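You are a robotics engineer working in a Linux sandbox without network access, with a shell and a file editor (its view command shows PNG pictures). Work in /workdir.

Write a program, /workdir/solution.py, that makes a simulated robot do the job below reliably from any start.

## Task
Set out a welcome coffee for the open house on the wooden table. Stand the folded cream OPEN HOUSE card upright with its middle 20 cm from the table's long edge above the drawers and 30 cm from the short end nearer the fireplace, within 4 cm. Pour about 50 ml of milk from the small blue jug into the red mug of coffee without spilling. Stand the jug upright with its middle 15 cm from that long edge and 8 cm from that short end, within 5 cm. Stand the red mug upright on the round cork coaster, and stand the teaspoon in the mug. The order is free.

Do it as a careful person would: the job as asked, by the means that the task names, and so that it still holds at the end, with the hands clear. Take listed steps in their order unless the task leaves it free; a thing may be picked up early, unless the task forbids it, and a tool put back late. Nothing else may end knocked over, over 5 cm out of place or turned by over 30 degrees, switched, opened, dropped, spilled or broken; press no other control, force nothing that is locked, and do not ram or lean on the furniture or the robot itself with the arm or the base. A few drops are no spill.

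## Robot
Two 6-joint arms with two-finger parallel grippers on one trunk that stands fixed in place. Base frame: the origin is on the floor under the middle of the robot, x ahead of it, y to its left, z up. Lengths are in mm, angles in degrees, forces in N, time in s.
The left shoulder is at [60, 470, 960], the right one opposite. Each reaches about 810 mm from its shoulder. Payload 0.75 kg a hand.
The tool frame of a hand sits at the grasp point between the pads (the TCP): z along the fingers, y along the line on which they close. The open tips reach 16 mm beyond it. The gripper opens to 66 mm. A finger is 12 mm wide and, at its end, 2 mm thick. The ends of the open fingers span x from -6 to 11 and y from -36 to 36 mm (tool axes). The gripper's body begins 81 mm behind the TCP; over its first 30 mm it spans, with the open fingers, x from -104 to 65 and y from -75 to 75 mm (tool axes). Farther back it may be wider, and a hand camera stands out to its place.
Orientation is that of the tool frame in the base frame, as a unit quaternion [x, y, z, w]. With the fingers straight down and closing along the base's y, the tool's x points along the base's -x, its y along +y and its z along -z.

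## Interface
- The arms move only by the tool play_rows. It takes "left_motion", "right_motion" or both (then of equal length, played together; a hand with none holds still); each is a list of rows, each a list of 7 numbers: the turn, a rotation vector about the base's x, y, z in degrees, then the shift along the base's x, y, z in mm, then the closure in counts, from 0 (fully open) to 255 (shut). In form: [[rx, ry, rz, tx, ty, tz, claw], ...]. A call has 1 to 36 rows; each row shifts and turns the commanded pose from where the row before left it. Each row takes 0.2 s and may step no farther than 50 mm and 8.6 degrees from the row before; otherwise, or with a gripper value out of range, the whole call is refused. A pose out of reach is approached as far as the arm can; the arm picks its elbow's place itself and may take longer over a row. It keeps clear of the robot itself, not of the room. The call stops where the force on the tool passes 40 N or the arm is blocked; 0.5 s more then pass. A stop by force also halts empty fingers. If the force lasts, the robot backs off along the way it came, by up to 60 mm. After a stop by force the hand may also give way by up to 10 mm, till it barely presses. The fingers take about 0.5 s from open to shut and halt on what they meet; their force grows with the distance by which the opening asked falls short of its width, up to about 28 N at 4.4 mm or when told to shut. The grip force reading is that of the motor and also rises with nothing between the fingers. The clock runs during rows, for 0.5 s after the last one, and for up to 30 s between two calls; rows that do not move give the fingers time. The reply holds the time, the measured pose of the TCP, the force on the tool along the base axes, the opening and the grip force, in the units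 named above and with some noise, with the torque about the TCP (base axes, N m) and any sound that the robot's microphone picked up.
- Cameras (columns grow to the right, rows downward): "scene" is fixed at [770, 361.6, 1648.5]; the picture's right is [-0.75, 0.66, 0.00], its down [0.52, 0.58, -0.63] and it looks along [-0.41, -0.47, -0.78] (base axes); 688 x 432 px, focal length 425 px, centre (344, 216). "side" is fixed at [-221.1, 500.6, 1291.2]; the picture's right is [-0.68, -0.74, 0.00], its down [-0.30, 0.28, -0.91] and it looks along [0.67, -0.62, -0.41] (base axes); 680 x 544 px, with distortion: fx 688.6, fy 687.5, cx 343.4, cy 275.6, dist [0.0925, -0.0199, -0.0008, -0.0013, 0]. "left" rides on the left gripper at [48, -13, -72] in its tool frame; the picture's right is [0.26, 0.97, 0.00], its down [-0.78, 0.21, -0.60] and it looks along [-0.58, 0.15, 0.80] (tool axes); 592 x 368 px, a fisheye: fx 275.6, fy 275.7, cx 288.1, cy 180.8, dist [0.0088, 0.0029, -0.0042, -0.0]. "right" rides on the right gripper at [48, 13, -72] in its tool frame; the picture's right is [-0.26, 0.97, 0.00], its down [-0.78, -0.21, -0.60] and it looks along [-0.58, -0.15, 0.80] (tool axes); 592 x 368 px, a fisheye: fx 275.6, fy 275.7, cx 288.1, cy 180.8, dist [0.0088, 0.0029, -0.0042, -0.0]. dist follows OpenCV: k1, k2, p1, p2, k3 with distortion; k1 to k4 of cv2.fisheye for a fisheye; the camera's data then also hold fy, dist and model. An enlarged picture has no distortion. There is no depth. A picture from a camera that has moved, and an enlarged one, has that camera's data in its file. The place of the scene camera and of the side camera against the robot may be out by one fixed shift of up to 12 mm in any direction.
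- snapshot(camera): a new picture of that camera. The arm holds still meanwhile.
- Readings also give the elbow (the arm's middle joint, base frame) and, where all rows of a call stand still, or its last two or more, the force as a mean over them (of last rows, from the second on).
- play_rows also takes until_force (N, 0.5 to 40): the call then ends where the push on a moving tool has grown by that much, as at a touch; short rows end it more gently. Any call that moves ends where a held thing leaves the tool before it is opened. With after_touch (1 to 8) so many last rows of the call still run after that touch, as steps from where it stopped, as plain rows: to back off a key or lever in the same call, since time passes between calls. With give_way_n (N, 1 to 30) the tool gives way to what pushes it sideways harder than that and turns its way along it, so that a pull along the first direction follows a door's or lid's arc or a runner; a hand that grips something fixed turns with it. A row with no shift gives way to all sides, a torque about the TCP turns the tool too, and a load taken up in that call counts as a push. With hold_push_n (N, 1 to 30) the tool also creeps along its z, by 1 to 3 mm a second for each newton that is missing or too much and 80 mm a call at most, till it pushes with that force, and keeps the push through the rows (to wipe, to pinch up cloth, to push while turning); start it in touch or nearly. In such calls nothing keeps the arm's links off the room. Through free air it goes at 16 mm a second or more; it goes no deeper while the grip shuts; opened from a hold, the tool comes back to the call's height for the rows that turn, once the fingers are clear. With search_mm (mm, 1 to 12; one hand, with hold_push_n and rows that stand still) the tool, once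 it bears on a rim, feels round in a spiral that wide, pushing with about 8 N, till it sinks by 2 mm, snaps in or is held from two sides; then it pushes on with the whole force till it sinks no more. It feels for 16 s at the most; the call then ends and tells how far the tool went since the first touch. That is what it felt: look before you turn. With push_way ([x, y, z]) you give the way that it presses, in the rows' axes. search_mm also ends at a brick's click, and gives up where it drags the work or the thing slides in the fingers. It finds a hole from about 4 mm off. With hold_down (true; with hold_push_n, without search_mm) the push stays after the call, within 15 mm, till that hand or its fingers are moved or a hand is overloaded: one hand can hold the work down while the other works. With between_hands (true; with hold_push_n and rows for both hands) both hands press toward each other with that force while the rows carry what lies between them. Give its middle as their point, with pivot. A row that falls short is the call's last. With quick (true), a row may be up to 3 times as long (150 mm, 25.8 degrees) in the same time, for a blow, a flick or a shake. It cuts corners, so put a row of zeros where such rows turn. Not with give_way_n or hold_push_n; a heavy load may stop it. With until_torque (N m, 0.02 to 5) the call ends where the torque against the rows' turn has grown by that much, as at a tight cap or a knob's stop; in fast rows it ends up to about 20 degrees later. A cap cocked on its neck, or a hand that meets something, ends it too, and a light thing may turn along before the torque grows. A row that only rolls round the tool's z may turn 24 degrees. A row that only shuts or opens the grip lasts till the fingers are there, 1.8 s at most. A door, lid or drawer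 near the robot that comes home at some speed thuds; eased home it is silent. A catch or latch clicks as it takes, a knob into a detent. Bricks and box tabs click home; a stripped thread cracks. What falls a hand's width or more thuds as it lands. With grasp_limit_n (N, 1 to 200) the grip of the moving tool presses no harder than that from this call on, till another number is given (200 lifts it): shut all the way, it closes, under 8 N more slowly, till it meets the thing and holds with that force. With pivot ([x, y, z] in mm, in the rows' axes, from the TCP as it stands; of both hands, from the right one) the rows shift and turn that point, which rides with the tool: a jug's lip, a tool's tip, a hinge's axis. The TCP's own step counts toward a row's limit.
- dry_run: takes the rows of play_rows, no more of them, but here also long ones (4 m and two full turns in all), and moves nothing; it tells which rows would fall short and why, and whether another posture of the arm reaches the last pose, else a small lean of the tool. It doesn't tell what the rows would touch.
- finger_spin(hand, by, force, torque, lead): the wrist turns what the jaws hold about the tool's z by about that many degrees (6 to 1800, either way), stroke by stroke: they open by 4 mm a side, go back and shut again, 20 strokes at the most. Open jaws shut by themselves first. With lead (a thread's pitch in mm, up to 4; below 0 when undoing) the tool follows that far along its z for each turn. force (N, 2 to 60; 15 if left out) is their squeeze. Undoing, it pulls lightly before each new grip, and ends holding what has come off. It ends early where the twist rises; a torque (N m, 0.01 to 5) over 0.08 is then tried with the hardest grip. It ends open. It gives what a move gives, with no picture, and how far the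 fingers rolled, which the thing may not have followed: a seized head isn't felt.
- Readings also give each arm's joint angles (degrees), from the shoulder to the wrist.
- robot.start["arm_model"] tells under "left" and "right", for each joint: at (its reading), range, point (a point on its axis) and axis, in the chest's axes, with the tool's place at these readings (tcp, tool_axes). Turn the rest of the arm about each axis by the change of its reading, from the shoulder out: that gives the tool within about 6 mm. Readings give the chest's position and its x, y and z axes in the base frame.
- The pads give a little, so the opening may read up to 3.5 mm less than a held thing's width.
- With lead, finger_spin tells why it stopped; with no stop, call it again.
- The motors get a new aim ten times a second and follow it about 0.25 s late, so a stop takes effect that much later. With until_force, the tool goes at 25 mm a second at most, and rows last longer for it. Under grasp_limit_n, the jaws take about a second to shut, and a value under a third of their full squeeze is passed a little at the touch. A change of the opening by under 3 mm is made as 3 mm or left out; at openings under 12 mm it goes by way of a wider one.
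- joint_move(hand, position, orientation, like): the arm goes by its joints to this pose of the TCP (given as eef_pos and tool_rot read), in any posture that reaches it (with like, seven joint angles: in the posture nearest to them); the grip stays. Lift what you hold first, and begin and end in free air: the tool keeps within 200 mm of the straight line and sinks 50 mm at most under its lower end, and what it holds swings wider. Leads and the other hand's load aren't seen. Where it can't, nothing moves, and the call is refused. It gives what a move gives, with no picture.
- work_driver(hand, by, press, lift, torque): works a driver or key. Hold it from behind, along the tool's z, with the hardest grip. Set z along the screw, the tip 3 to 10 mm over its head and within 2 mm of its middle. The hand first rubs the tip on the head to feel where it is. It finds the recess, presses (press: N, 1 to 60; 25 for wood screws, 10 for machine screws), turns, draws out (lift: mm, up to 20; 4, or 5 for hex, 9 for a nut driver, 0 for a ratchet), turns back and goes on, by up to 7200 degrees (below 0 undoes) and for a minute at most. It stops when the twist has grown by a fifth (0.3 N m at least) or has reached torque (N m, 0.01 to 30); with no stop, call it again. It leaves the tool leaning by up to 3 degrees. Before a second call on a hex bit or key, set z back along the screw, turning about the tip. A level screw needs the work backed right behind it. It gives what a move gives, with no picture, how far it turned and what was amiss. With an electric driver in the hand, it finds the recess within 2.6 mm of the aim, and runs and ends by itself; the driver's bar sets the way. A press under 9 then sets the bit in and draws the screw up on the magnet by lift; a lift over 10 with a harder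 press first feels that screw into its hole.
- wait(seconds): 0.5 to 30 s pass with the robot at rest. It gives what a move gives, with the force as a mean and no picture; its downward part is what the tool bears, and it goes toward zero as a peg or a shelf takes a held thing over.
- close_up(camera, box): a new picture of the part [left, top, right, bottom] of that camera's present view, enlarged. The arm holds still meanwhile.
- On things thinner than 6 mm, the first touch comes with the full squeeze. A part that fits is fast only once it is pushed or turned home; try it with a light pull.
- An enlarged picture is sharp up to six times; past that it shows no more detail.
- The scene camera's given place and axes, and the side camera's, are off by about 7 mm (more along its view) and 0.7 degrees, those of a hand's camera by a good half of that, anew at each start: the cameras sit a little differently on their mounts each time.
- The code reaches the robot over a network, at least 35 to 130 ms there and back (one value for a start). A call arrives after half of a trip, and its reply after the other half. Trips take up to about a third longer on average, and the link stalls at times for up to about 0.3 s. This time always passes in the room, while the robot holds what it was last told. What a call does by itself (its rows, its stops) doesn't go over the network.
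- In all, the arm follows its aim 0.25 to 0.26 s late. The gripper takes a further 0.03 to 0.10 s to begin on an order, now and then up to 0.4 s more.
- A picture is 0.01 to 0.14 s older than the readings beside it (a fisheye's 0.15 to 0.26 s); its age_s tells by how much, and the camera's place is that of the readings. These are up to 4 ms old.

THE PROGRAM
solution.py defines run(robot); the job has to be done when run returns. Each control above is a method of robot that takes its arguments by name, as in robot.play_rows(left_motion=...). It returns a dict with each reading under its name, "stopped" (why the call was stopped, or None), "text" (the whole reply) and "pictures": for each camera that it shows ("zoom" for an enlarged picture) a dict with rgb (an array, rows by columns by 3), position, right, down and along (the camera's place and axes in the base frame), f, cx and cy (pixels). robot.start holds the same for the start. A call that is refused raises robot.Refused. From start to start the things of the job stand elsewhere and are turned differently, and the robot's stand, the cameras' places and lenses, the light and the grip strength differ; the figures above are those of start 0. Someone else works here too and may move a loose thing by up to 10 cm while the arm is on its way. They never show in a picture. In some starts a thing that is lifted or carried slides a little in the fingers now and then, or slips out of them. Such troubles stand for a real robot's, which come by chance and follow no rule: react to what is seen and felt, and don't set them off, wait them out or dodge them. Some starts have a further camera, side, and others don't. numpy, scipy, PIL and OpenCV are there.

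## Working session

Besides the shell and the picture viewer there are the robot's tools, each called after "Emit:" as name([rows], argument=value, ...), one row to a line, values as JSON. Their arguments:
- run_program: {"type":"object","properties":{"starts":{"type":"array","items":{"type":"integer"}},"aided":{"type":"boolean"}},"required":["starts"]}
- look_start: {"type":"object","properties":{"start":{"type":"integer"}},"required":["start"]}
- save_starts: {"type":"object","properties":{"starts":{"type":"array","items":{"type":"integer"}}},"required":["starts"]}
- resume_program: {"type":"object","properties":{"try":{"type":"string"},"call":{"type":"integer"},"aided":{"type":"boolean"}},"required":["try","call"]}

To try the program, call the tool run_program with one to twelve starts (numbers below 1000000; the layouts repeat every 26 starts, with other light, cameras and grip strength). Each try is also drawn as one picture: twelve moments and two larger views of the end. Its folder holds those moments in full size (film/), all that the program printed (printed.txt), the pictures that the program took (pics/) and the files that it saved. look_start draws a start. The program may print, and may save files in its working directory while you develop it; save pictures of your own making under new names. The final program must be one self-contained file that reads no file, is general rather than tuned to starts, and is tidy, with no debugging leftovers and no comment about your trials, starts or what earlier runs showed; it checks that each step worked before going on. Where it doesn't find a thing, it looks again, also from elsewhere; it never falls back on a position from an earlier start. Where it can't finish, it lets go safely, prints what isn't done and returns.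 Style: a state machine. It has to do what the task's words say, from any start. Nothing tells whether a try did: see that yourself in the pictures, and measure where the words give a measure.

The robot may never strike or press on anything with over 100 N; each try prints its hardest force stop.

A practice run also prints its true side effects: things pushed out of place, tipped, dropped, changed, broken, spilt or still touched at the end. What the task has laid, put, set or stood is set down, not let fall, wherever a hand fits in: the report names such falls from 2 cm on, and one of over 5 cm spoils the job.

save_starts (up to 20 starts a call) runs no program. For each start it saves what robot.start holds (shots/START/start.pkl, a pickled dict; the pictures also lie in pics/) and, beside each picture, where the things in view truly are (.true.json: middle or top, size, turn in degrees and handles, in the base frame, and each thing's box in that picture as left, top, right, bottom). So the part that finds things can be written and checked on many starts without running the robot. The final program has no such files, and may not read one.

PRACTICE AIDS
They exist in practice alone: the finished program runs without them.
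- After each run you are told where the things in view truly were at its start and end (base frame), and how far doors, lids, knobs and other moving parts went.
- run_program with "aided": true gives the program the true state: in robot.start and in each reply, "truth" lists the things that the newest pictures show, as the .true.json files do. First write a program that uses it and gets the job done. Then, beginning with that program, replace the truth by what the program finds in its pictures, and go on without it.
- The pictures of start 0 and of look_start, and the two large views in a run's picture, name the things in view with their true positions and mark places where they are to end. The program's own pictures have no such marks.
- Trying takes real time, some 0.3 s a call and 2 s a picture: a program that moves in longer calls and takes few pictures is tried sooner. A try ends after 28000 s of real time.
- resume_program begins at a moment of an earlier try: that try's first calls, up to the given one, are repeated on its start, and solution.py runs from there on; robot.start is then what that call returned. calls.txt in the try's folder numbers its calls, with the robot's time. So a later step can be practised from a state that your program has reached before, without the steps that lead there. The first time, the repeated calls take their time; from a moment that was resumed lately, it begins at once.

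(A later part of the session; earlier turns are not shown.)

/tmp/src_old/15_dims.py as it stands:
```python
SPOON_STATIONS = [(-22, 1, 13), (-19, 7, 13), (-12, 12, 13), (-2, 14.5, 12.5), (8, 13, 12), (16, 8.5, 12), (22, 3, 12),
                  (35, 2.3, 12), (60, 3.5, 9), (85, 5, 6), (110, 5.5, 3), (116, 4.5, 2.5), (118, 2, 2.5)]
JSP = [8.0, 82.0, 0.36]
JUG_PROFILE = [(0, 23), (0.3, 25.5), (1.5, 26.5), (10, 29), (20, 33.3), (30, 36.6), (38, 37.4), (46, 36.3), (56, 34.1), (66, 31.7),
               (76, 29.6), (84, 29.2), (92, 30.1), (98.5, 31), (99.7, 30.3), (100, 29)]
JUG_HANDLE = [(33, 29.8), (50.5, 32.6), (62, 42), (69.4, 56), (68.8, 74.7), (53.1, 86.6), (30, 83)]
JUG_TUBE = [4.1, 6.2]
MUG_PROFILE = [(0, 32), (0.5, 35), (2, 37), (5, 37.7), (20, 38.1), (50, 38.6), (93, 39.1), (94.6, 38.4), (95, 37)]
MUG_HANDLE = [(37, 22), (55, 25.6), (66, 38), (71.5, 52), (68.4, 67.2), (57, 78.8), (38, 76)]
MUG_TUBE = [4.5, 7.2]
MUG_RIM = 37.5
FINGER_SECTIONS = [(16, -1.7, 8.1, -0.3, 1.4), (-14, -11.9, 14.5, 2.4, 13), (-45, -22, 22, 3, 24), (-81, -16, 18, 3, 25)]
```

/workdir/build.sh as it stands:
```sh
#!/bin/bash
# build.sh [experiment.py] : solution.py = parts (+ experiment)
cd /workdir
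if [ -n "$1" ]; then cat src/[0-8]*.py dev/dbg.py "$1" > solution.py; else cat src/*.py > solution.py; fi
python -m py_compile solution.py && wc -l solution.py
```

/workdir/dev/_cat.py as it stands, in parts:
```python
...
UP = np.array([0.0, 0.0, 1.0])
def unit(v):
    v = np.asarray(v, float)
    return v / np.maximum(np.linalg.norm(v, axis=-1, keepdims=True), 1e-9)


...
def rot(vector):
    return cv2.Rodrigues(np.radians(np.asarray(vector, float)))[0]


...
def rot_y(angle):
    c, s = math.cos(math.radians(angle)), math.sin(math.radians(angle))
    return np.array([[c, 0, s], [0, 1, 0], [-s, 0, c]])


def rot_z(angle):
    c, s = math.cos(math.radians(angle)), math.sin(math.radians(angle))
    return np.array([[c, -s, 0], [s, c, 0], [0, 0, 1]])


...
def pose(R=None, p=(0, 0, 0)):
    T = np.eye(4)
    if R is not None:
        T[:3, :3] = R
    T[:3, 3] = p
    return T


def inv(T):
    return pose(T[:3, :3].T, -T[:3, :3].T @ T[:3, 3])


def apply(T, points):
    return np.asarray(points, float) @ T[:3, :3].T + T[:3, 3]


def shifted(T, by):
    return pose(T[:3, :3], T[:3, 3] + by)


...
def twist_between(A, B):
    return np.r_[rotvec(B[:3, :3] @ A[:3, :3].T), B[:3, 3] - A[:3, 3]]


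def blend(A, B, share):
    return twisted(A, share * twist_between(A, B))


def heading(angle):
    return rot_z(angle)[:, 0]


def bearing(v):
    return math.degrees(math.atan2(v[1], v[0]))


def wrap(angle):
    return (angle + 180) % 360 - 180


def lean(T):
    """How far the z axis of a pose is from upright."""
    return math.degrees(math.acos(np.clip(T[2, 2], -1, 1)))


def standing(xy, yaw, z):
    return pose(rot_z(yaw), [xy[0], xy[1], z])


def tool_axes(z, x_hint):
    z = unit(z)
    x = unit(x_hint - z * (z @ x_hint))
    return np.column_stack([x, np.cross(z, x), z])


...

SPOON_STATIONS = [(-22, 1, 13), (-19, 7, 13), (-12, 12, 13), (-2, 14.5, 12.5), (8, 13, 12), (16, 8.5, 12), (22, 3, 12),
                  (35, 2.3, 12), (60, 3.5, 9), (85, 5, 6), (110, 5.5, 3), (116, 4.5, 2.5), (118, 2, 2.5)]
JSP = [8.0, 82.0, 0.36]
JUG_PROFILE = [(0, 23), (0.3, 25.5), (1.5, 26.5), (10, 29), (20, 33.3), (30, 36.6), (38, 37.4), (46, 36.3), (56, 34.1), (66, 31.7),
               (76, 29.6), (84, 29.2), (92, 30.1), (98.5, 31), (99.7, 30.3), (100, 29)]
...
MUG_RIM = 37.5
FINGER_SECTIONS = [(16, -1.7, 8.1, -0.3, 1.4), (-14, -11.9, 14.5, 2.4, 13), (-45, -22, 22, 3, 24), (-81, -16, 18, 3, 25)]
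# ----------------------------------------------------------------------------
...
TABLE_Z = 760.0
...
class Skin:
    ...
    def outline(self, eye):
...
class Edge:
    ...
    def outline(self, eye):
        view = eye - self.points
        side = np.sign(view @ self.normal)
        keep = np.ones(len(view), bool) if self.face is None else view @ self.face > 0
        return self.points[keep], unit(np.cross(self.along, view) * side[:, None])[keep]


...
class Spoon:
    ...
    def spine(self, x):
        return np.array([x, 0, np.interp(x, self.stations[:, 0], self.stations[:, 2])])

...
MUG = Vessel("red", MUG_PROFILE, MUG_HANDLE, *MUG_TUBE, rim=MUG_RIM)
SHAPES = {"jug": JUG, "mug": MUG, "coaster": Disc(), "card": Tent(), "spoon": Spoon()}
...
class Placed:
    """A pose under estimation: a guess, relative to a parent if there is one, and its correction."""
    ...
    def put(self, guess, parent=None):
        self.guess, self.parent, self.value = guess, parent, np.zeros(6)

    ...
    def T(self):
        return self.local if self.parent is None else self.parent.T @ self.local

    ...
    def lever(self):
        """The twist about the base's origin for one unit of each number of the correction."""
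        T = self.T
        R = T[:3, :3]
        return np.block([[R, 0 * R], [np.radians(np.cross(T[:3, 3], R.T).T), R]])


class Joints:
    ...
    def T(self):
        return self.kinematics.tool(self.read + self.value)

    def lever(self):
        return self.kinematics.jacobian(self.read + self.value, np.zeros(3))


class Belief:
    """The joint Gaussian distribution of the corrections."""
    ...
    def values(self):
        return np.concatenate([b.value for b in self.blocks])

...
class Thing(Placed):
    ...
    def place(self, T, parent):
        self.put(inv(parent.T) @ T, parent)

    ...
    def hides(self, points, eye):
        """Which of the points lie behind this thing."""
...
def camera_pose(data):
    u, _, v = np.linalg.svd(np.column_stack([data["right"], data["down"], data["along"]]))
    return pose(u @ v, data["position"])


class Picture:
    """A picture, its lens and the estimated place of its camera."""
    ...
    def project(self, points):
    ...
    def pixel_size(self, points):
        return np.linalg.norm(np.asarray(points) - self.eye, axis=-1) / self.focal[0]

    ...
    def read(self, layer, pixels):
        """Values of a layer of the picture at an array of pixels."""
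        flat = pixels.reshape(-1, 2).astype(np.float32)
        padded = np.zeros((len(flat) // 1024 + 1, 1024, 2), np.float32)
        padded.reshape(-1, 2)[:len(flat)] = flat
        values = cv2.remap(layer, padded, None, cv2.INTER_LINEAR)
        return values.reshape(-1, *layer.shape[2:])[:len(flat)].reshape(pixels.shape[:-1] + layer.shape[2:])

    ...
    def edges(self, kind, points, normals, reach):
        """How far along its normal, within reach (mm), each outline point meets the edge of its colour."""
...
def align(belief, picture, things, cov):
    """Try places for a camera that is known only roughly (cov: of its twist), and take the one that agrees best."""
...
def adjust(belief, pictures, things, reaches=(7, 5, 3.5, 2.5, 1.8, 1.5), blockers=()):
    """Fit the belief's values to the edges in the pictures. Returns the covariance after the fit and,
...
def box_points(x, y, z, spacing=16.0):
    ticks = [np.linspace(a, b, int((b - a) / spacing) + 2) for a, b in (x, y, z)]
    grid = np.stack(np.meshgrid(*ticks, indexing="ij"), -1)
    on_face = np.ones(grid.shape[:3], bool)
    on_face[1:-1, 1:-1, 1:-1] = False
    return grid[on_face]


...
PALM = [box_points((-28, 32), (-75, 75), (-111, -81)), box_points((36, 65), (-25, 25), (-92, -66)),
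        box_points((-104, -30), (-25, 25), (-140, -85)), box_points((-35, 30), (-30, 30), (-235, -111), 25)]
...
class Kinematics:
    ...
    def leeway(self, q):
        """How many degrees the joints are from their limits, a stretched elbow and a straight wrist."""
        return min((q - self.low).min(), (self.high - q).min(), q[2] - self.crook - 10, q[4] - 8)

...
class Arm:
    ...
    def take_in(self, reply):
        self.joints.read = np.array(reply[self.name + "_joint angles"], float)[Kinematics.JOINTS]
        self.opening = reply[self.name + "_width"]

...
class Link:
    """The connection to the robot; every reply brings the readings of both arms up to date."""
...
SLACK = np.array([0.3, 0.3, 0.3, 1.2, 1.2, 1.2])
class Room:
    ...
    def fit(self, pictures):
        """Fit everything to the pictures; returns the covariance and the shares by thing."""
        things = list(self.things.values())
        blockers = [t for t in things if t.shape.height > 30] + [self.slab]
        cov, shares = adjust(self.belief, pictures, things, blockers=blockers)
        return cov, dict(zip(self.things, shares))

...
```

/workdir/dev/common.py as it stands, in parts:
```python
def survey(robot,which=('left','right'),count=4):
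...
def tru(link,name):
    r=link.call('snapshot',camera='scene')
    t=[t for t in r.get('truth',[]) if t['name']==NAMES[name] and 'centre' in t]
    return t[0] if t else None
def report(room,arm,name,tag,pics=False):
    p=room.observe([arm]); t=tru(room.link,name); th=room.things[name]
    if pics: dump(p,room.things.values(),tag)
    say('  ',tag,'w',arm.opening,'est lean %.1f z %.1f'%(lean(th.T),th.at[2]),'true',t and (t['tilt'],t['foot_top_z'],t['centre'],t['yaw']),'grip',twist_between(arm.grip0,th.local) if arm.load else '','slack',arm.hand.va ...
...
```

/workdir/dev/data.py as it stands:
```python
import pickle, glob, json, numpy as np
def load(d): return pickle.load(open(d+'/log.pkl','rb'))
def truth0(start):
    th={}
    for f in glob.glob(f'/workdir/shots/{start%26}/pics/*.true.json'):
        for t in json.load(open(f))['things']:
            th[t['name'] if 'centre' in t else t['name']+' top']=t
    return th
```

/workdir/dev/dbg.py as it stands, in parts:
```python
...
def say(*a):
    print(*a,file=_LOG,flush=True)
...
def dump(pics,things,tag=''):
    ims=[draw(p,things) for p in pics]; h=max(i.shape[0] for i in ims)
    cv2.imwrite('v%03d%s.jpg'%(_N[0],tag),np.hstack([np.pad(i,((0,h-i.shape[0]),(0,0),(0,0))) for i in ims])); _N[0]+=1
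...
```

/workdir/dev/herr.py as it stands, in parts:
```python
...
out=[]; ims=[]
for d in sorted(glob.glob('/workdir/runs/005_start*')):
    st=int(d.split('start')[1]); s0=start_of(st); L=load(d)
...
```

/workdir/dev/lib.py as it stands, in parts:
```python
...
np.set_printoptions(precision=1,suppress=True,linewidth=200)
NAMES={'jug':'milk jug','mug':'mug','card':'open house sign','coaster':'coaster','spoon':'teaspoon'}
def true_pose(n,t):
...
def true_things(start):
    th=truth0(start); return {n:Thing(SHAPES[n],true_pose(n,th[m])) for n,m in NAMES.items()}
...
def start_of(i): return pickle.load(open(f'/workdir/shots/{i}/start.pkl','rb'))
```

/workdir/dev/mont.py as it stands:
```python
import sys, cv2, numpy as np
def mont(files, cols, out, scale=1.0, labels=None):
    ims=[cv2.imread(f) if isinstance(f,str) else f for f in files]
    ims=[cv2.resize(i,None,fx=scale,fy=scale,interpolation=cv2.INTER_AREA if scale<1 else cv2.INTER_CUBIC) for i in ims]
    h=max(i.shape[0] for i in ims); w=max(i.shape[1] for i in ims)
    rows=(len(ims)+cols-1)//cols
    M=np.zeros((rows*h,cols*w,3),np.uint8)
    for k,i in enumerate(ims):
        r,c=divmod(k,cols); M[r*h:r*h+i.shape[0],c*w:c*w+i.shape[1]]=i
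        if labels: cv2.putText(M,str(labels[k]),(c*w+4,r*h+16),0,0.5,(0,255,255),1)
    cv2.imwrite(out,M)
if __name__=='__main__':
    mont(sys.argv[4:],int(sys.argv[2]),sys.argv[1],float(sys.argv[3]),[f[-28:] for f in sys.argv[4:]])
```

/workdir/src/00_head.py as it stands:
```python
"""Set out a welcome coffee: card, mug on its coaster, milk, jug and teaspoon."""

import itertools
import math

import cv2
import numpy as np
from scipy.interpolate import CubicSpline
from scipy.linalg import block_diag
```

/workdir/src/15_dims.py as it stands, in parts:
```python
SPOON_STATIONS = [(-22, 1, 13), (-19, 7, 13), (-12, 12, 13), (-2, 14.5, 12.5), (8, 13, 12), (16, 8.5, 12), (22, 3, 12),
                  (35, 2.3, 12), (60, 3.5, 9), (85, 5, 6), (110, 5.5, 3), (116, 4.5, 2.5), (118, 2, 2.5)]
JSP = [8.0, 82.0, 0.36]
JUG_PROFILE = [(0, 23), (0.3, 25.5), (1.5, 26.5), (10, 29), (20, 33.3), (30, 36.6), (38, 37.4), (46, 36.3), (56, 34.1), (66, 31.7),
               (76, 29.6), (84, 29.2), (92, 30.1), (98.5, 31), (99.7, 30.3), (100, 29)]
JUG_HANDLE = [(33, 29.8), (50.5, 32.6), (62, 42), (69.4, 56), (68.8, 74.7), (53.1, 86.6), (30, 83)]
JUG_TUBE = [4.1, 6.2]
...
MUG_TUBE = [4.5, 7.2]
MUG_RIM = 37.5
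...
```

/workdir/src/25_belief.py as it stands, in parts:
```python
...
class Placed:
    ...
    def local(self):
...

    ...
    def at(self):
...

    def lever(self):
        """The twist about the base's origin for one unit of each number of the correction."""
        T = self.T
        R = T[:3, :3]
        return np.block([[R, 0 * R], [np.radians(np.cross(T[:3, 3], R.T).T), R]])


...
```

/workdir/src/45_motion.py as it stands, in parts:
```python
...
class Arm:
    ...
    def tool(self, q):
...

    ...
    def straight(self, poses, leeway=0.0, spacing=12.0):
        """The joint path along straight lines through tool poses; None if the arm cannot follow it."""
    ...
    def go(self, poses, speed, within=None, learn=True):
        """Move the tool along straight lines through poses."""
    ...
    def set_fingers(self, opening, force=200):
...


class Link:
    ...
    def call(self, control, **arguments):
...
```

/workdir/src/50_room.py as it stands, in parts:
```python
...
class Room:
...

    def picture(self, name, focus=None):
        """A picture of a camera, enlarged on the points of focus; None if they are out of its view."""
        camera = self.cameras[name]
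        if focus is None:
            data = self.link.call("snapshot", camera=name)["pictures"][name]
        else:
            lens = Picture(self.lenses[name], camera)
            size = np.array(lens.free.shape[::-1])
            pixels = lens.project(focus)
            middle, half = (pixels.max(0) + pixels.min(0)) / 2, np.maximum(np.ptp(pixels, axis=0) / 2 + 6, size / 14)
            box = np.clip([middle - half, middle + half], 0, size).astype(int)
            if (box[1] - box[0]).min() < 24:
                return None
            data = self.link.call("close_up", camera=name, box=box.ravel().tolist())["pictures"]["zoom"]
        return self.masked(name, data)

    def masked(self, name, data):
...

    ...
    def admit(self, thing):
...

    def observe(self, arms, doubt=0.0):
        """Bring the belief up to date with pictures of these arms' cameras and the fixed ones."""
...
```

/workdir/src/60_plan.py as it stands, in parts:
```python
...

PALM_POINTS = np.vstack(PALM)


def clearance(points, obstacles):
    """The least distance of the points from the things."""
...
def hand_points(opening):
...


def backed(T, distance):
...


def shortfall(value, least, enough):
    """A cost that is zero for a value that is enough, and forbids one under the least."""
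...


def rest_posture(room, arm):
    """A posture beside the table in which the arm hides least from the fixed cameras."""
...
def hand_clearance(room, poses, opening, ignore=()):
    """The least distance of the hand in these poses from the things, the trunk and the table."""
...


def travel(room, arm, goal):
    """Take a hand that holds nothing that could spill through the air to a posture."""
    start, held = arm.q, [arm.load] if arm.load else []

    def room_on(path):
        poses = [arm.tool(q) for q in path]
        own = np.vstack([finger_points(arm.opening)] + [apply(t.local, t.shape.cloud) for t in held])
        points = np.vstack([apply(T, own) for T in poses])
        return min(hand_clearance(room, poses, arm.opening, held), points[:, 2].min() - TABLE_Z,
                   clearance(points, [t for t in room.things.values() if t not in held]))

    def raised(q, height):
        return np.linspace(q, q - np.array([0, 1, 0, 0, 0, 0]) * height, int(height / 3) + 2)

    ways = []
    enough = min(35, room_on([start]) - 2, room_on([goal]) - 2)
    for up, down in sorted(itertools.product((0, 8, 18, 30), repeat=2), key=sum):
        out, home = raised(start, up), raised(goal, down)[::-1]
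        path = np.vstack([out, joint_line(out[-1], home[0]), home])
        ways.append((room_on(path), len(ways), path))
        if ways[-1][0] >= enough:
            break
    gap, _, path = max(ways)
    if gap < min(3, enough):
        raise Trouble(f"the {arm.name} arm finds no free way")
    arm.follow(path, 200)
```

View /workdir/dev/m1.png

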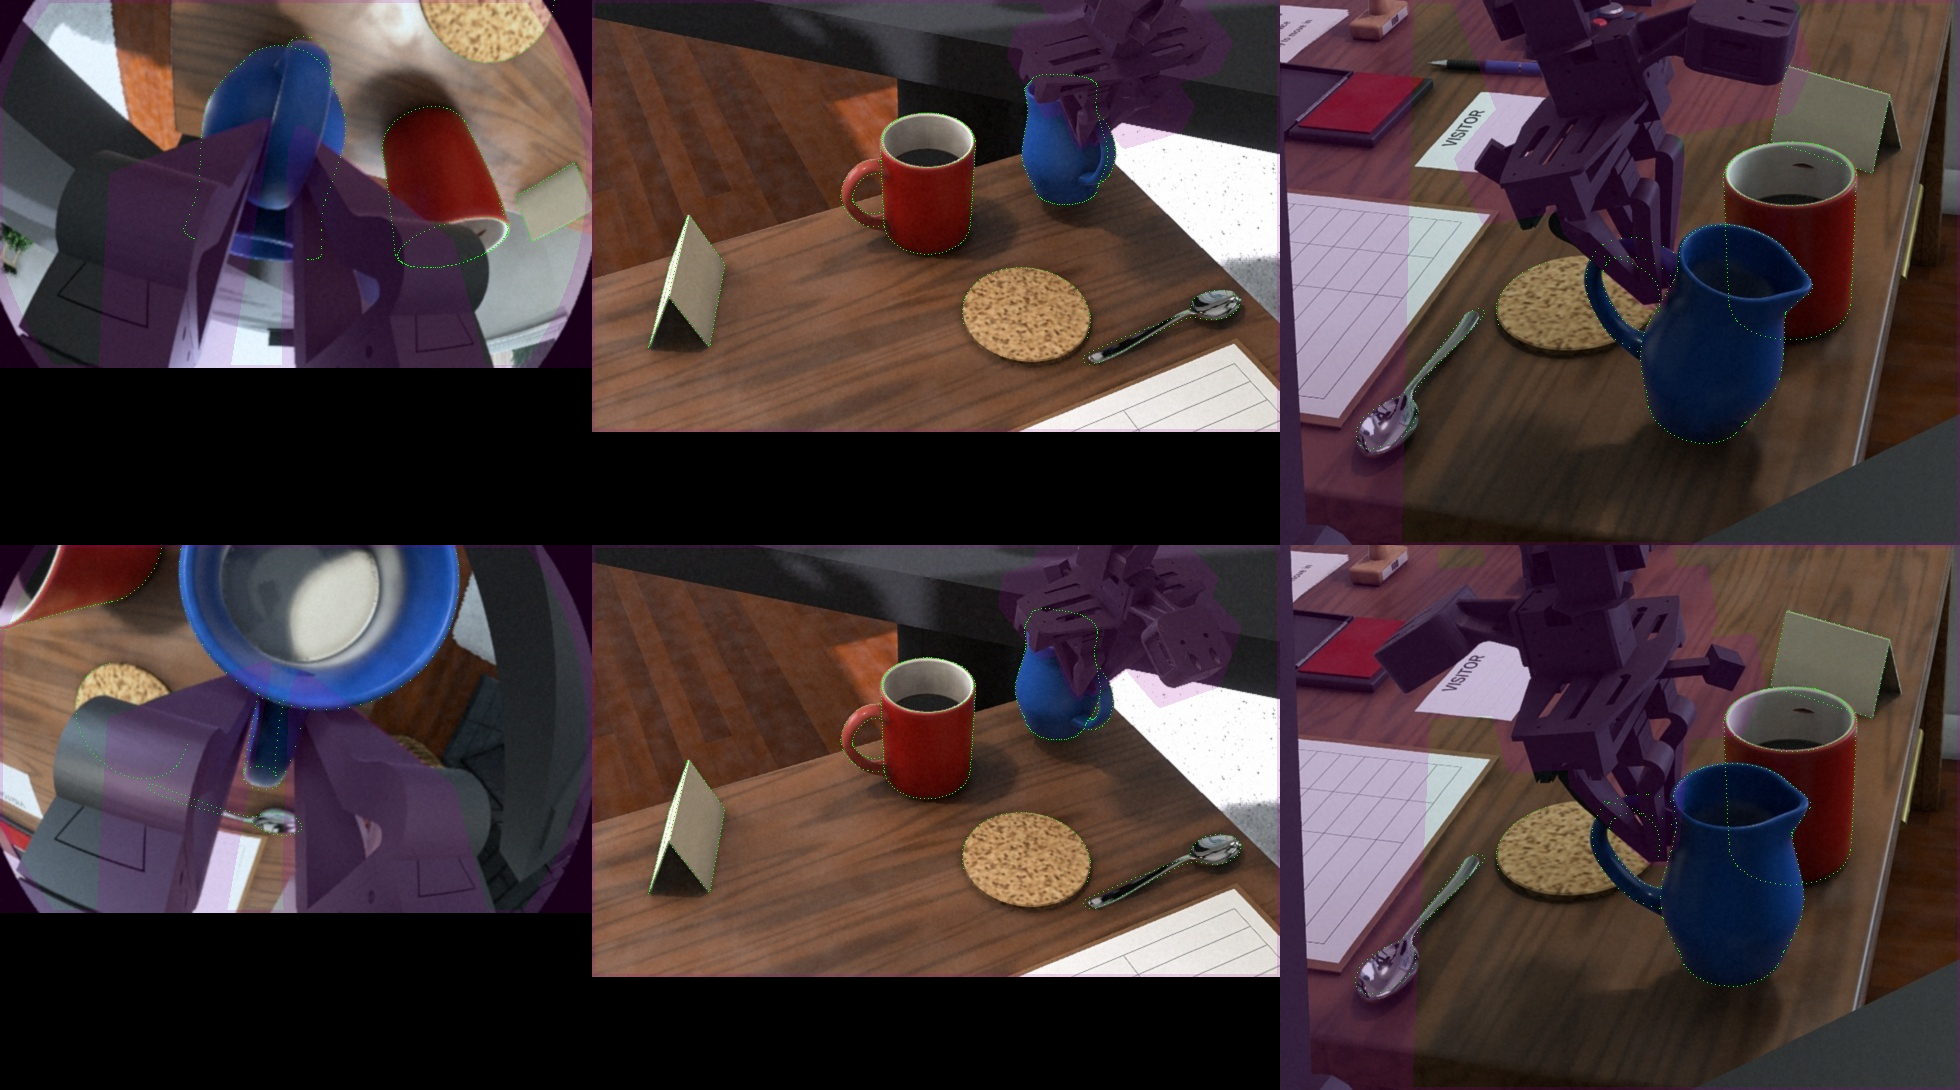

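```bash
cd /workdir
cd dev; export OMP_NUM_THREADS=1; cat > t4.py <<'E'
from lib import *
ims=[]
for d in sorted(glob.glob('/workdir/runs/00[45]_start*')):
    for e in load(d):
        if e['tag']=='teaspoon':
            p=Picture(e['pic'],Placed(camera_pose(e['pic']))); st=int(d.split('start')[1]); t=true_things(st)['spoon']
            v=unit(p.eye-t.at); print(st,e['cam'],v@t.T[:3,:3],round(float(p.pixel_size(t.at)),2))
            b=Belief(); b.admit(p.camera,[.01]*3+[15,15,15]); align(b,p,[t],np.diag([0,0,0,150,150,150])); adjust(b,[p],[t],(4,3,2))
            if abs(v@t.T[:3,1])>0.55:
                x=np.arange(-35,130,.25); s=np.arange(-24,24,.25); n=unit(np.cross(t.T[:3,0],v)); n*=-np.sign(n[2])
                P=apply(t.T,[0,0,7])+x[None,:,None]*t.T[:3,0]+s[:,None,None]*n
                im=p.read(p.rgb,p.project(P))[...,::-1].clip(0,255).astype(np.uint8).copy()
                for k in range(-20,121,20): cv2.line(im,(int((k+35)*4),0),(int((k+35)*4),10),(0,255,255)); cv2.putText(im,str(k),(int((k+35)*4)+2,22),0,.4,(0,255,255))
                cv2.putText(im,'elev %.0f'%math.degrees(math.atan2(v[2],abs(v@t.T[:3,1]))),(4,180),0,.5,(0,255,255)); ims.append(im)
mont(ims[:8],2,'m1.png')
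E
python t4.py
```

```text
11 side [-0.6  0.4  0.7] 0.28
11 scene [ 0.7 -0.2  0.7] 0.38
27 side [-0.7  0.1  0.7] 0.28
27 scene [ 0.8 -0.1  0.5] 0.38
3 side [-0.7  0.3  0.6] 0.28
3 scene [ 0.5 -0.7  0.5] 0.38
37 side [-0.8 -0.1  0.6] 0.28
37 scene [0.3 0.4 0.9] 0.33
4 side [0.8 0.3 0.5] 0.31
4 scene [0.6 0.  0.8] 0.38
7 side [ 0.3 -0.8  0.5] 0.3
7 scene [0.6 0.1 0.8] 0.39
```

View /workdir/dev/m1.png

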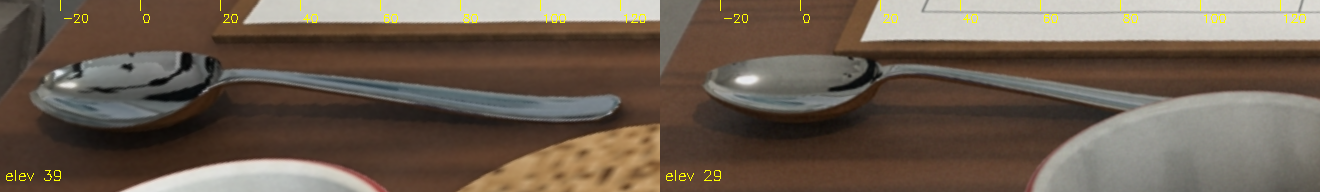

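```bash
cd /workdir/dev; export OMP_NUM_THREADS=1; cat > shape2.py <<'E'
from lib import *
import _cat
class FakeRobot:
    def __init__(s,st): s.start=st
def hat(x,knots): return np.stack([np.interp(x,knots,np.eye(len(knots))[k]) for k in range(len(knots))],-1)
data={n:[] for n in('jug','mug','spoon','card','coaster')}
for d in sorted(glob.glob('/workdir/runs/005_start*')):
    st=int(d.split('start')[1]); L=load(d); s0=start_of(st); tt=true_things(st)
    link=Link(FakeRobot(s0)); room=Room(link)
    for n,t in tt.items(): room.things[n]=Thing(t.shape,t.T,room.table)
    def pic(e):
        for a in link.arms: a.take_in(e['read'])
        return room.masked(e['cam'],e['pic'])
    def commit(cov): room.belief.cov,room.belief.mean=cov,room.belief.values
    def collect(ps):
        bl=[t for t in room.things.values() if t.shape.height>30]
        for p in ps:
            for n,t in room.things.items():
                for part,P,N in t.outline(p.eye):
                    off,met,seen=p.edges(part.kind,P,N,2.0); ok=met&seen&(p.pixel_size(P)<0.9)
                    for o in bl:
                        if o is not t: ok&=~o.hides(P,p.eye)
                    if ok.sum()>5: data[n].append((st,t.shape.parts.index(part),apply(inv(t.T),P[ok]),N[ok]@t.T[:3,:3],off[ok]))
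    for t in room.things.values(): t.put(t.local,room.table); room.belief.admit(t,[.01,.01,.6,.5,.5,.01] if t is not room.things['spoon'] else [.01,.01,.6,.3,.3,.01])
    fixed=[pic(e) for e in L if e['cam'] in('scene','side')]
    for cam in('scene','side'):
        p=[p for p in fixed if p.camera is room.cameras[cam]][1]; Lv=room.belief.lever(p.camera); align(room.belief,p,list(room.things.values()),Lv@room.belief.cov@Lv.T)
    cov,_=room.fit(fixed); commit(cov); collect(fixed)
    for h in link.arms:
        for e in [e for e in L if e['cam']==h.name]:
            h.hand.put(np.eye(4),h.joints); room.belief.admit(h.hand,SLACK); p=pic(e); Lv=room.belief.lever(p.camera)
            align(room.belief,p,list(room.things.values()),Lv@room.belief.cov@Lv.T); cov,sh=room.fit([p]); commit(cov); collect([p])
def solve(A,y,prior):
    w=np.ones(len(y))
    for _ in range(6):
        x=np.linalg.solve(A.T@(A*w[:,None])+prior,A.T@(w*y)); r=y-A@x; w=1/(1+(r/.6)**2)**2
    print('   n',len(y),'mad before %.2f after %.2f'%(1.48*np.median(abs(y)),1.48*np.median(abs(r)))); return x
def get(n,k):
    D=[d for d in data[n] if d[1]==k]; return [np.concatenate([d[i] for d in D]) for i in(2,3,4)]
r1=lambda a:[tuple(round(float(v),1) for v in row) for row in a]
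out={}
for n,k in(('jug',1),('mug',2)):
    S=SHAPES[n]; P,N,y=get(n,0); z=S.profile[:,0]; rad=(unit(P[:,:2])*N[:,:2]).sum(1); ang=np.pi-abs(np.arctan2(P[:,1],P[:,0]))
    top=np.clip((P[:,2]-S.height+4)/4,0,1); cols=[hat(P[:,2],z)*rad[:,None],(top*N[:,2])[:,None]]
    if n=='jug':
        g=np.exp(-(ang/JSP[2])**2); h=np.clip((P[:,2]-JSP[1])/(100-JSP[1]),0,1)
        cols+=[np.c_[g*h*rad,JSP[0]*g*h*2*ang**2/JSP[2]**3*rad*.1,g*top*N[:,2],-JSP[0]*g*(h>0)*(1-h)/(100-JSP[1])*rad]]
    A=np.hstack(cols); x=solve(A,y,np.eye(A.shape[1])*8); print(n,'dr',x.round(2).tolist())
    out[n.upper()+'_PROFILE']=r1(S.profile+np.c_[0*z,x[:len(z)]])
    if n=='jug': out['JSP']=[round(float(v),2) for v in(JSP[0]+x[-4],JSP[1]+x[-1],JSP[2]+.1*x[-3])]
    H=np.array(getattr(_cat,n.upper()+'_HANDLE')); P,N,y=get(n,k); cs=CubicSpline(np.linspace(0,1,len(H)),H); ts=np.linspace(0,1,100); t=ts[np.linalg.norm(P[:,None,[0,2]]-cs(ts),axis=-1).argmin(1)]
    B=CubicSpline(np.linspace(0,1,len(H)),np.eye(len(H)))(t); rel=P[:,[0,2]]-cs(t); th,wd=getattr(_cat,n.upper()+'_TUBE')
    A=np.hstack([B*N[:,:1],B*N[:,2:],((rel*N[:,[0,2]]).sum(1)/th)[:,None],(P[:,1]*N[:,1]/wd)[:,None]]); x=solve(A,y,np.eye(A.shape[1])*8); print(n,'handle',x.round(2).tolist())
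    out[n.upper()+'_HANDLE']=r1(H+np.c_[x[:len(H)],x[len(H):-2]]); out[n.upper()+'_TUBE']=[round(float(th+x[-2]),1),round(float(wd+x[-1]),1)]
P,N,y=get('mug',1); A=np.c_[(unit(P[:,:2])*N[:,:2]).sum(1),N[:,2]]; x=solve(A,y,np.eye(2)); print('rim',x.round(2).tolist()); out['MUG_RIM']=round(float(MUG_RIM+x[0]),1)
P,N,y=get('coaster',0); A=np.c_[(unit(P[:,:2])*N[:,:2]).sum(1),N[:,2]*(P[:,2]>3),N[:,2]*(P[:,2]<=3)]; print('coaster',solve(A,y,np.eye(3)).round(2).tolist())
P,N,y=[np.concatenate(v) for v in zip(get('card',0),get('card',1))]; A=np.c_[P[:,0]/45*N[:,0],P[:,1]/23*N[:,1],P[:,2]/55*N[:,2],np.sign(P[:,1])*P[:,2]/55*N[:,1],(1-P[:,2]/55)*N[:,2]]; print('card',solve(A,y,np.eye(5)).round(2).tolist())
St=np.array(SPOON_STATIONS,float); P,N,y=get('spoon',0); B=hat(P[:,0],St[:,0]); m=len(St); D2=np.diff(np.eye(m),axis=0)
A=np.hstack([B*N[:,:1],B*(np.sign(P[:,1])*N[:,1])[:,None],B*N[:,2:]]); x=solve(A,y,np.eye(3*m)*1+block_diag(D2.T@D2*20,D2.T@D2*2,D2.T@D2*10)); out['SPOON_STATIONS']=r1(St+x.reshape(3,m).T)
out['FINGER_SECTIONS']=FINGER_SECTIONS
open('/workdir/src/15_dims.py','w').write(''.join(f'{k} = {v}\n' for k,v in out.items()))
E
cp ../src/15_dims.py /tmp/dims_old.py; time python shape2.py > /tmp/o1.txt; python shape2.py >/tmp/o2.txt; python shape2.py; cat ../src/15_dims.py
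```

```text
   n 5534 mad before 0.31 after 0.30
jug dr [0.0, 0.06, 0.14, 0.13, 0.06, 0.07, 0.05, 0.05, 0.02, 0.0, 0.06, 0.07, 0.01, 0.02, 0.15, 0.01, -0.04, 0.0, 0.04, -0.34, -0.07]
   n 1806 mad before 0.37 after 0.35
jug handle [-0.0, 0.02, -0.1, 0.05, 0.06, 0.09, -0.03, 0.03, 0.02, 0.01, 0.13, 0.02, 0.08, -0.0, -0.02, -0.01]
   n 4013 mad before 0.26 after 0.23
mug dr [0.0, 0.04, 0.06, 0.09, 0.06, 0.03, 0.06, 0.33, 0.01, 0.21]
   n 1520 mad before 0.34 after 0.33
mug handle [0.06, -0.23, 0.07, -0.03, 0.09, -0.04, -0.0, -0.17, -0.27, 0.19, -0.03, -0.05, 0.1, 0.04, 0.01, 0.02]
   n 5475 mad before 0.34 after 0.31
rim [0.1, 0.1]
   n 932 mad before 0.21 after 0.19
coaster [-0.33, 0.33, 1.09]
   n 1126 mad before 0.20 after 0.17
card [0.19, -0.0, 0.04, -0.09, -0.11]
   n 1562 mad before 0.33 after 0.25
JUG_PROFILE = [(0.0, 23.0), (0.3, 26.1), (1.5, 27.5), (10.0, 30.5), (20.0, 33.9), (30.0, 36.7), (38.0, 37.5), (46.0, 36.4), (56.0, 34.2), (66.0, 31.9), (76.0, 30.0), (84.0, 29.7), (92.0, 30.2), (98.5, 31.1), (99.7, 30.9), (100.0, 29.0)]
JSP = [8.52, 81.77, 0.34]
JUG_HANDLE = [(33.0, 29.8), (50.4, 33.0), (60.5, 42.9), (69.3, 56.6), (68.9, 74.4), (53.3, 87.0), (30.0, 83.0)]
JUG_TUBE = [4.3, 6.6]
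MUG_PROFILE = [(0.0, 32.0), (0.5, 34.8), (2.0, 37.0), (5.0, 38.0), (20.0, 38.3), (50.0, 38.9), (93.0, 39.6), (94.6, 39.5), (95.0, 37.0)]
MUG_HANDLE = [(37.3, 21.4), (54.6, 24.4), (65.4, 39.0), (70.8, 52.0), (69.0, 67.2), (57.1, 79.9), (38.0, 76.2)]
MUG_TUBE = [4.6, 7.3]
MUG_RIM = 38.5
SPOON_STATIONS = [(-22.0, 1.3, 11.1), (-19.0, 7.2, 11.2), (-11.7, 11.4, 11.1), (-1.6, 14.2, 10.7), (8.5, 14.0, 10.7), (16.7, 10.2, 11.7), (22.6, 2.9, 13.0), (35.3, 1.8, 13.6), (60.1, 2.9, 9.2), (84.8, 4.0, 4.2), (109.7, 4.6, 1.9), (115.7, 4.1, 2.7), (117.6, 1.6, 3.1)]
FINGER_SECTIONS = [(16, -1.7, 8.1, -0.3, 1.4), (-14, -11.9, 14.5, 2.4, 13), (-45, -22, 22, 3, 24), (-81, -16, 18, 3, 25)]
real	0m44.825s
user	0m44.439s
sys	0m0.356s
```

```bash
cd /workdir; python - <<'E'
s=open('src/00_head.py').read()
s=s.replace("import itertools\n","import collections\nimport itertools\n")
open('src/00_head.py','w').write(s)
s=open('src/25_belief.py').read()
s=s.replace('''    def lever(self):
        """The twist about the base's origin for one''','''    def rides_on(self, other):
        return self is other or isinstance(self.parent, Placed) and self.parent.rides_on(other)

    def lever(self):
        """The twist about the base's origin for one''')
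open('src/25_belief.py','w').write(s)
s=open('src/60_plan.py').read()
s=s.replace("start, held = arm.q, [arm.load] if arm.load else []","start, held = arm.q, room.riding_on(arm.hand)")
s=s.replace("[apply(t.local, t.shape.cloud) for t in held]","[apply(inv(arm.hand.T) @ t.T, t.shape.cloud) for t in held]")
s+='''def reach_cost(arm, poses):
    worst = 0.0
    for T in poses:
        q = arm.solve(T)
        if q is None:
            return np.inf
        worst = max(worst, shortfall(arm.kinematics.leeway(q), 3, 20))
    return worst


def cheapest(options, refine, limit):
    """The best of (cost, option) pairs once `refine` has added its (cost, result) to at most so many."""
    best = np.inf, None
    for k, (cost, option) in enumerate(sorted(options, key=lambda o: o[0])):
        if cost >= best[0] - 0.03 or k >= (limit if best[1] else 5 * limit):
            break
        extra, result = refine(option)
        if cost + extra < best[0]:
            best = cost + extra, result
    return best


def sweep_cost(room, arm, thing, grip, poses, least=6, enough=22, touching=()):
    """What it costs in nearness to things and to the arm's limits to move a held thing through poses."""
    path = arm.straight([T @ grip.T for T in poses], leeway=1, spacing=20)
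    if path is None:
        return np.inf
    own = room.riding_on(thing)
    hands = [arm.tool(q) for q in path]
    cloud = np.vstack([apply(inv(thing.T @ grip.T) @ t.T, t.shape.cloud) for t in own])
    others = [t for t in room.things.values() if t not in own and t not in touching] + [room.slab]
    gap = min(hand_clearance(room, hands, grip.opening, own), clearance(np.vstack([apply(T, cloud) for T in hands]), others))
    return shortfall(gap, least, enough) + shortfall(min(map(arm.kinematics.leeway, path)), 1, 18)


def carry_way(room, arm, thing, grip, start, end):
    """The cheapest way for an upright thing, as low over the table as it can be: (cost, poses)."""
    aside = np.cross(unit((end - start)[:3, 3] * [1, 1, 0]), UP)

    def way(height, detour):
        top = TABLE_Z + height
        a, b = (shifted(T, UP * max(0, top - T[2, 3])) for T in (start, end))
        return [a, shifted(blend(a, b, 0.5), aside * detour), b]

    def refine(poses):
        return sweep_cost(room, arm, thing, grip, poses, touching=[room.things["coaster"]]), poses

    options = [((height - 20) / 40 + abs(detour) / 250, way(height, detour))
               for height in (20, 35, 75, 120) for detour in (0, 45, -45, 90, -90, 140, -140)]
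    return cheapest(options, refine, len(options))


def plan_carry(room, arm, thing, grip, start, targets, limit=8):
    """Choose among (cost, pose) targets for a held thing: (cost, (target, way))."""
    def refine(T):
        hand = T @ grip.T
        own = room.riding_on(thing)
        gap = hand_clearance(room, [backed(hand, d) for d in (0, 20, 40, HOVER)], grip.opening, own)
        cost = shortfall(gap, 6, 22)
        if cost == np.inf:
            return cost, None
        extra, way = carry_way(room, arm, thing, grip, start, T)
        return cost + extra, (T, way)

    options = []
    for cost, T in targets:
        turn = abs(wrap(bearing(T[:3, 0]) - bearing(start[:3, 0])))
        options.append((cost + turn / 400 + reach_cost(arm, [T @ grip.T, backed(T @ grip.T, HOVER)]), T))
    return cheapest(options, refine, limit)


def plan_pick(room, thing, grips, onward, limit=10):
    """Choose an arm and a grip that also suit what `onward` does with the thing: (cost, (arm, grip))."""
    own, options = room.riding_on(thing), []
    for arm, grip in itertools.product(room.arms, grips):
        T = thing.T @ grip.T
        cost = grip.cost + reach_cost(arm, [T, backed(T, HOVER), shifted(T, 30 * UP)])
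        if cost < np.inf:
            gap = hand_clearance(room, [backed(T, d) for d in (0, 20, 40, HOVER)], grip.opening, [thing])
            options.append((cost + shortfall(gap, 6, 22) + onward(arm, grip, rough=True), (arm, grip)))
    return cheapest(options, lambda choice: (onward(*choice, rough=False), choice), limit)


'''
s=s.replace("PALM_POINTS = np.vstack(PALM)\n","PALM_POINTS = np.vstack(PALM)\nHOVER = 60.0\n")
s=s.replace("    own, options = room.riding_on(thing), []\n","    options = []\n")
open('src/60_plan.py','w').write(s)
s=open('src/50_room.py').read()
s=s.replace('''    def picture(self, name, focus=None):''','''    def riding_on(self, carrier):
        return [t for t in self.things.values() if t.rides_on(carrier)]

    def picture(self, name, focus=None):''')
open('src/50_room.py','w').write(s)
E
cat > src/65_grips.py <<'E'
# ----------------------------------------------------------------------------
# Where the things are held, and the poses of spoon and jug at the mug.
# ----------------------------------------------------------------------------

# The hand's pose in the thing's frame, the opening before the grasp, the range of openings that hold, a cost.
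Grip = collections.namedtuple("Grip", "T opening widths cost")


def pinch(point, slant, side, at=(3.2, 0, 16)):
    """The hand closing along y and leaning toward x, with the spot `at` of its fingers on a point."""
    R = tool_axes(rot_y(slant) @ -UP, np.array([side, 0.0, 0]))
    return pose(R, point - R @ at)


def mug_grips():
    """By the rim, clear of the coffee."""
    return [Grip(pose(rot_z(turn + 90)) @ pinch([-0.18 * slant, -37, 74], slant, side), 26, (2, 9), abs(slant) / 80)
            for turn in range(50, 311, 20) for slant in (0, 15, -15, 30, -30) for side in (1, -1)]


def jug_grips():
    """By the top of the handle, with the edges of the fingers along the wall so that the jug cannot swing."""
    return [Grip(pinch([32.8, 0, 60], 9.7, -1, (8.1, 0, 16)), 30, (8, 17), 0.0),
            Grip(pinch([32.6, 0, 60], 15.4, 1, (-1.7, 0, 16)), 30, (8, 17), 1.0)]


def card_grips():
    """By the ridge."""
    return [Grip(pinch([x * np.sign(slant), 0, 43], slant, side), 30, (0.3, 16), abs(slant) / 100 + x / 60)
            for slant in (0, 15, -15, 30, -30, 42, -42, 52, -52) for x in ((0, 18) if abs(slant) > 25 else (0,))
            for side in (1, -1)]


def spoon_grips():
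    """Near the end of the handle, with the tips down on the table."""
    return [Grip(pinch([98, 0, 0], slant, side, (8.1 if side > 0 else -1.7, 0, 16)), 26, (4, 13), abs(slant - 30) / 40)
            for slant in (34, 28, 20, 10, 0) for side in (1, -1)]


def spoon_in_mug(turn, slope=26.0, foot=24.0):
    """The spoon's pose in the mug's frame, with its tip on the bottom and its handle leaning toward `turn`."""
    R = rot_y(slope - 90)
    return pose(rot_z(turn)) @ pose(R, [-foot, 0, 8] - R @ SHAPES["spoon"].spine(-22))


def pouring(mug, side, tilt):
    """The jug's pose when it is tilted over a mug, coming from the bearing `side`."""
    R = rot_z(side) @ rot_y(-tilt)
    out = np.interp(tilt, (0, 15, 30, 60), (54, 35, 19, 17))
    above = np.interp(tilt, (0, 15, 30, 45, 60), (18, 30, 38, 20, 15))
    return pose(R, mug[:3, 3] + out * heading(side) + (MUG.height + above) * UP - R @ [-39.0, 0, 100])


E
cat >> dev/common.py <<'E'
def pick(room,arm,name,grip,press=0):
    thing=room.things[name]
    travel(room,arm,arm.solve(backed(thing.T@grip.T,HOVER))); arm.set_fingers(66); room.observe([arm]); arm.set_fingers(grip.opening)
    T=thing.T@grip.T; arm.go([backed(T,20)],60,1.2)
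    if press: arm.go([shifted(T,4*UP)],30,1.0); arm.go([shifted(T,-press*UP)],15,learn=False)
    else: arm.go([T],30,1.0)
    report(room,arm,name,'open',True); say('   off',twist_between(thing.T@grip.T,arm.hand.T),'q',arm.q)
    arm.set_fingers(0); thing.place(thing.T,arm.hand); arm.load=thing; arm.grip0=thing.local; report(room,arm,name,'shut')
    arm.go([shifted(arm.hand.T,[0,0,20])],25,2); report(room,arm,name,'up',True)
def held(arm,grip): return grip._replace(T=inv(arm.load.local))
def put(room,arm,name,grip,targets):
    thing=room.things[name]; g=held(arm,grip); c,(T,way)=plan_carry(room,arm,thing,g,standing(thing.at,thing.yaw,thing.at[2]),targets); say('carry',c,[w[:3,3] for w in way])
    arm.go([w@g.T for w in way],60,2); report(room,arm,name,'over',True); g=held(arm,grip)
    arm.go([shifted(T,6*UP)@g.T],25,1.5); arm.go([shifted(T,-2*UP)@g.T],15,learn=False); report(room,arm,name,'down')
    arm.set_fingers(grip.opening); thing.place(standing(thing.at,thing.yaw,T[2,3]),room.table); arm.load=None
    arm.go([backed(arm.hand.T,60)],40); report(room,arm,name,'off',True); say('   miss',thing.at-T[:3,3])
def move(room,name,grips,targets):
    thing=room.things[name]; t0=time.process_time()
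    def onward(arm,grip,rough):
        if rough: return min(c+reach_cost(arm,[T@grip.T]) for c,T in targets[::3])
        return plan_carry(room,arm,thing,grip,thing.T,targets,3)[0]
    c,(arm,grip)=plan_pick(room,thing,grips,onward); say(name,'plan',c,arm.name,grip.T[:3,3],grip.T[:3,2],time.process_time()-t0)
    pick(room,arm,name,grip); put(room,arm,name,grip,targets); return arm
E
cat > dev/e6.py <<'E'
def run(robot):
    link,room=survey(robot,('left',)); arm,other=link.arms; th=room.things; co=th['coaster']; mug=th['mug']; sp=th['spoon']; jug=th['jug']
    opts=[]
    def onward(a,g,rough): return min(reach_cost(a,[mug.T@spoon_in_mug(b)@g.T,shifted(mug.T@spoon_in_mug(b)@g.T,110*UP)])+abs(wrap(b))/200 for b in range(0,360,20)) if rough else 0
    c,(arm,g)=plan_pick(room,sp,spoon_grips(),onward); say('spoon plan',c,g.T[:3,2])
    pick(room,arm,'spoon',g,2.5); g=held(arm,g)
    b=min(range(0,360,20),key=lambda b:reach_cost(arm,[mug.T@spoon_in_mug(b)@g.T,shifted(mug.T@spoon_in_mug(b)@g.T,110*UP)])+abs(wrap(b))/200); say('b',b)
    arm.go([shifted(arm.hand.T,80*UP)],80); travel(room,arm,arm.solve(shifted(mug.T@spoon_in_mug(b)@g.T,110*UP))); report(room,arm,'spoon','over',True); g=held(arm,g)
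    T=mug.T@spoon_in_mug(b)@g.T; arm.go([shifted(T,110*UP)],40,1.5); arm.go([shifted(T,10*UP)],50,1.5); arm.go([T],15,learn=False); report(room,arm,'spoon','in',True)
    arm.set_fingers(26); arm.load=None; sp.put(spoon_in_mug(b,34,29),mug); arm.go([backed(arm.hand.T,60)],40); report(room,arm,'spoon','off',True)
    u=heading(45); v=heading(-45)
    move(room,'card',card_grips(),[(0,standing(co.at+10*u+120*v,y,760)) for y in range(0,360,15)])
    move(room,'mug',mug_grips(),[(abs(wrap(y+35))/100,standing(co.at,y,766)) for y in range(0,360,15)])
    report(room,arm,'spoon','moved')
    g=jug_grips()[0]; pick(room,arm,'jug',g); g=held(arm,g)
    sides=[(sweep_cost(room,arm,jug,g,[pouring(mug.T,s,t) for t in range(0,81,10)],3,10),s) for s in range(0,360,15)]; say([(round(c,2),s) for c,s in sides if c<9]); side=min(sides)[1]
    c,way=carry_way(room,arm,jug,g,standing(jug.at,jug.yaw,jug.at[2]),pouring(mug.T,side,0)); say(c)
    arm.go([w@g.T for w in way],60,2)
    top=mug.at+80*UP; best=[]
    for d,el,az,roll in itertools.product((260,330,400),(35,45),range(-130,-60,10),range(0,360,45)):
        look=-(heading(az)*math.cos(math.radians(el))+UP*math.sin(math.radians(el))); R=rot(look*roll)@tool_axes(look,UP)@tool_axes(unit([-0.4,0,0.9]),np.array([1.,0,0])).T
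        T=pose(R,top-look*d-R@other.camera.local[:3,3]); q=other.solve(T,10)
        if q is not None and apply(T,hand_points(66))[:,2].min()>900: best.append((d+abs(az+85)+abs(q[3]),len(best),q))
    travel(room,other,min(best)[2]); say('observer',min(best)); room.observe([arm,other],10); zs=[]
    for t in [0,15,30]+list(range(34,76,4))+[45,30,15,0]:
        g=held(arm,g); arm.go([pouring(mug.T,side,t)@g.T],25,2); r=link.call('wait',seconds=2); p=room.observe([arm,other]); tr=tru(link,'jug')
        say('tilt',t,'est %.1f'%lean(jug.T),tr and tr['tilt'],'lip',apply(inv(mug.T)@jug.T,[-39,0,100]),twist_between(arm.grip0,jug.local),r['text'][r['text'].find('ound')-1:][:80] if 'ound' in r['text'] else '')
        if t in(0,50,70): dump(p,th.values(),'pour')
        f=mug.at+box_points((-50,50),(-50,50),(60,110),999)
        for cam in(other.name,'scene','side'):
            z=room.picture(cam,f)
            if z: zs.append((t,cam,{k:(v.astype(np.uint8) if k in('rgb','free') else v) for k,v in z.__dict__.items() if k not in('camera','tints')},{n:x.T for n,x in th.items()}))
    pickle.dump(zs,open('zs.pkl','wb')); say([t for t in link.last['truth'] if 'mug' in t['name'] or 'jug' in t['name']])
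    travel(room,other,rest_posture(room,other))
    put(room,arm,'jug',g,[(0,standing(co.at-45*u-105*v,y,760)) for y in range(0,360,15)])
    pickle.dump(link.log,open('log.pkl','wb'))
E
cat dev/common.py dev/e6.py > /tmp/e.py; ./build.sh /tmp/e.py
```

```text
1516 solution.py
```

Emit:
run_program(starts=[5], aided=true)

```text
start 5: the program crashed; ended at 131 s after 108 calls; force stops 0; side effects: none; picture: runs/010_start5/film.png
truly, at the start (base frame, mm): open house sign middle [533.0, -60.0, 788.0], turned 23.0 degrees; milk jug middle [310.0, 197.0, 810.0], turned 45.0 degrees; mug middle [392.0, 75.0, 807.0], turned -48.0 degrees; coaster top [453.0, 198.0, 766.0], turned 45.0 degrees; teaspoon middle [431.0, 304.0, 767.0], turned 135.0 degrees; coaster middle [453.0, 198.0, 763.0], turned 45.0 degrees
truly, at the end (base frame, mm): open house sign middle [533.0, -60.0, 788.0], turned 23.0 degrees; milk jug middle [310.0, 197.0, 810.0], turned 45.0 degrees; mug middle [392.0, 75.0, 807.0], turned -48.0 degrees; coaster top [453.0, 198.0, 766.0], turned 45.0 degrees; teaspoon middle [391.0, 82.0, 826.0], turned 155.0 degrees; coffee mug top [380.0, 88.0, 767.0], turned -48.0 degrees; coaster middle [453.0, 198.0, 763.0], turned 45.0 degrees; visitor card middle [700.0, 148.0, 760.0], its own corners [[628.0, 166.0, 760.0], [718.0, 77.0, 760.0], [772.0, 130.0, 760.0], [682.0, 220.0, 760.0]], 100% lying open; sign-in sheet middle [603.0, 377.0, 763.0], its own corners [[428.0, 355.0, 763.0], [581.0, 202.0, 764.0], [779.0, 399.0, 764.0], [626.0, 552.0, 764.0]], 100% lying open; left table drawer middle [672.0, 36.0, 654.0], slid to 0.0 (shut 0.0, open 330.0); clipboard middle [615.0, 389.0, 769.0], turned 45.0 degrees
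truly, parts that move: clipboard clip turns from -6 (shut) to 28 (open) degrees: -4.5 at the start, -4.5 to -4.5 on the way, -4.5 at the end; left table drawer slides from 0 (shut) to 330 (open) mm: 0 at the start, 0 to 0 on the way, 0 at the end; ink pad lid turns from 0 (shut) to 178 (open) degrees: 178 at the start, 178 to 178 on the way, 178 at the end; red zero key slides from 0 (shut) to 6 (open) mm: -0 at the start, -0 to -0 on the way, -0 at the end; count key slides from 0 (shut) to 6 (open) mm: -0 at the start, -0 to -0 on the way, -0 at the end; tens wheel turns from -10 (shut) to 334 (open) degrees: -0 at the start, -0 to -0 on the way, -0 at the end
Traceback (most recent call last):
  File "solution.py", line 1492, in run
    move(room,'card',card_grips(),[(0,standing(co.at+10*u+120*v,y,760)) for y in range(0,360,15)])
    ~~~~^^^^^^^^^^^^^^^^^^^^^^^^^^^^^^^^^^^^^^^^^^^^^^^^^^^^^^^^^^^^^^^^^^^^^^^^^^^^^^^^^^^^^^^^^^
  File "solution.py", line 1479, in move
    c,(arm,grip)=plan_pick(room,thing,grips,onward); say(name,'plan',c,arm.name,grip.T[:3,3],grip.T[:3,2],time.process_time()-t0)
      ^^^^^^^^^^
TypeError: cannot unpack non-iterable NoneType object
```

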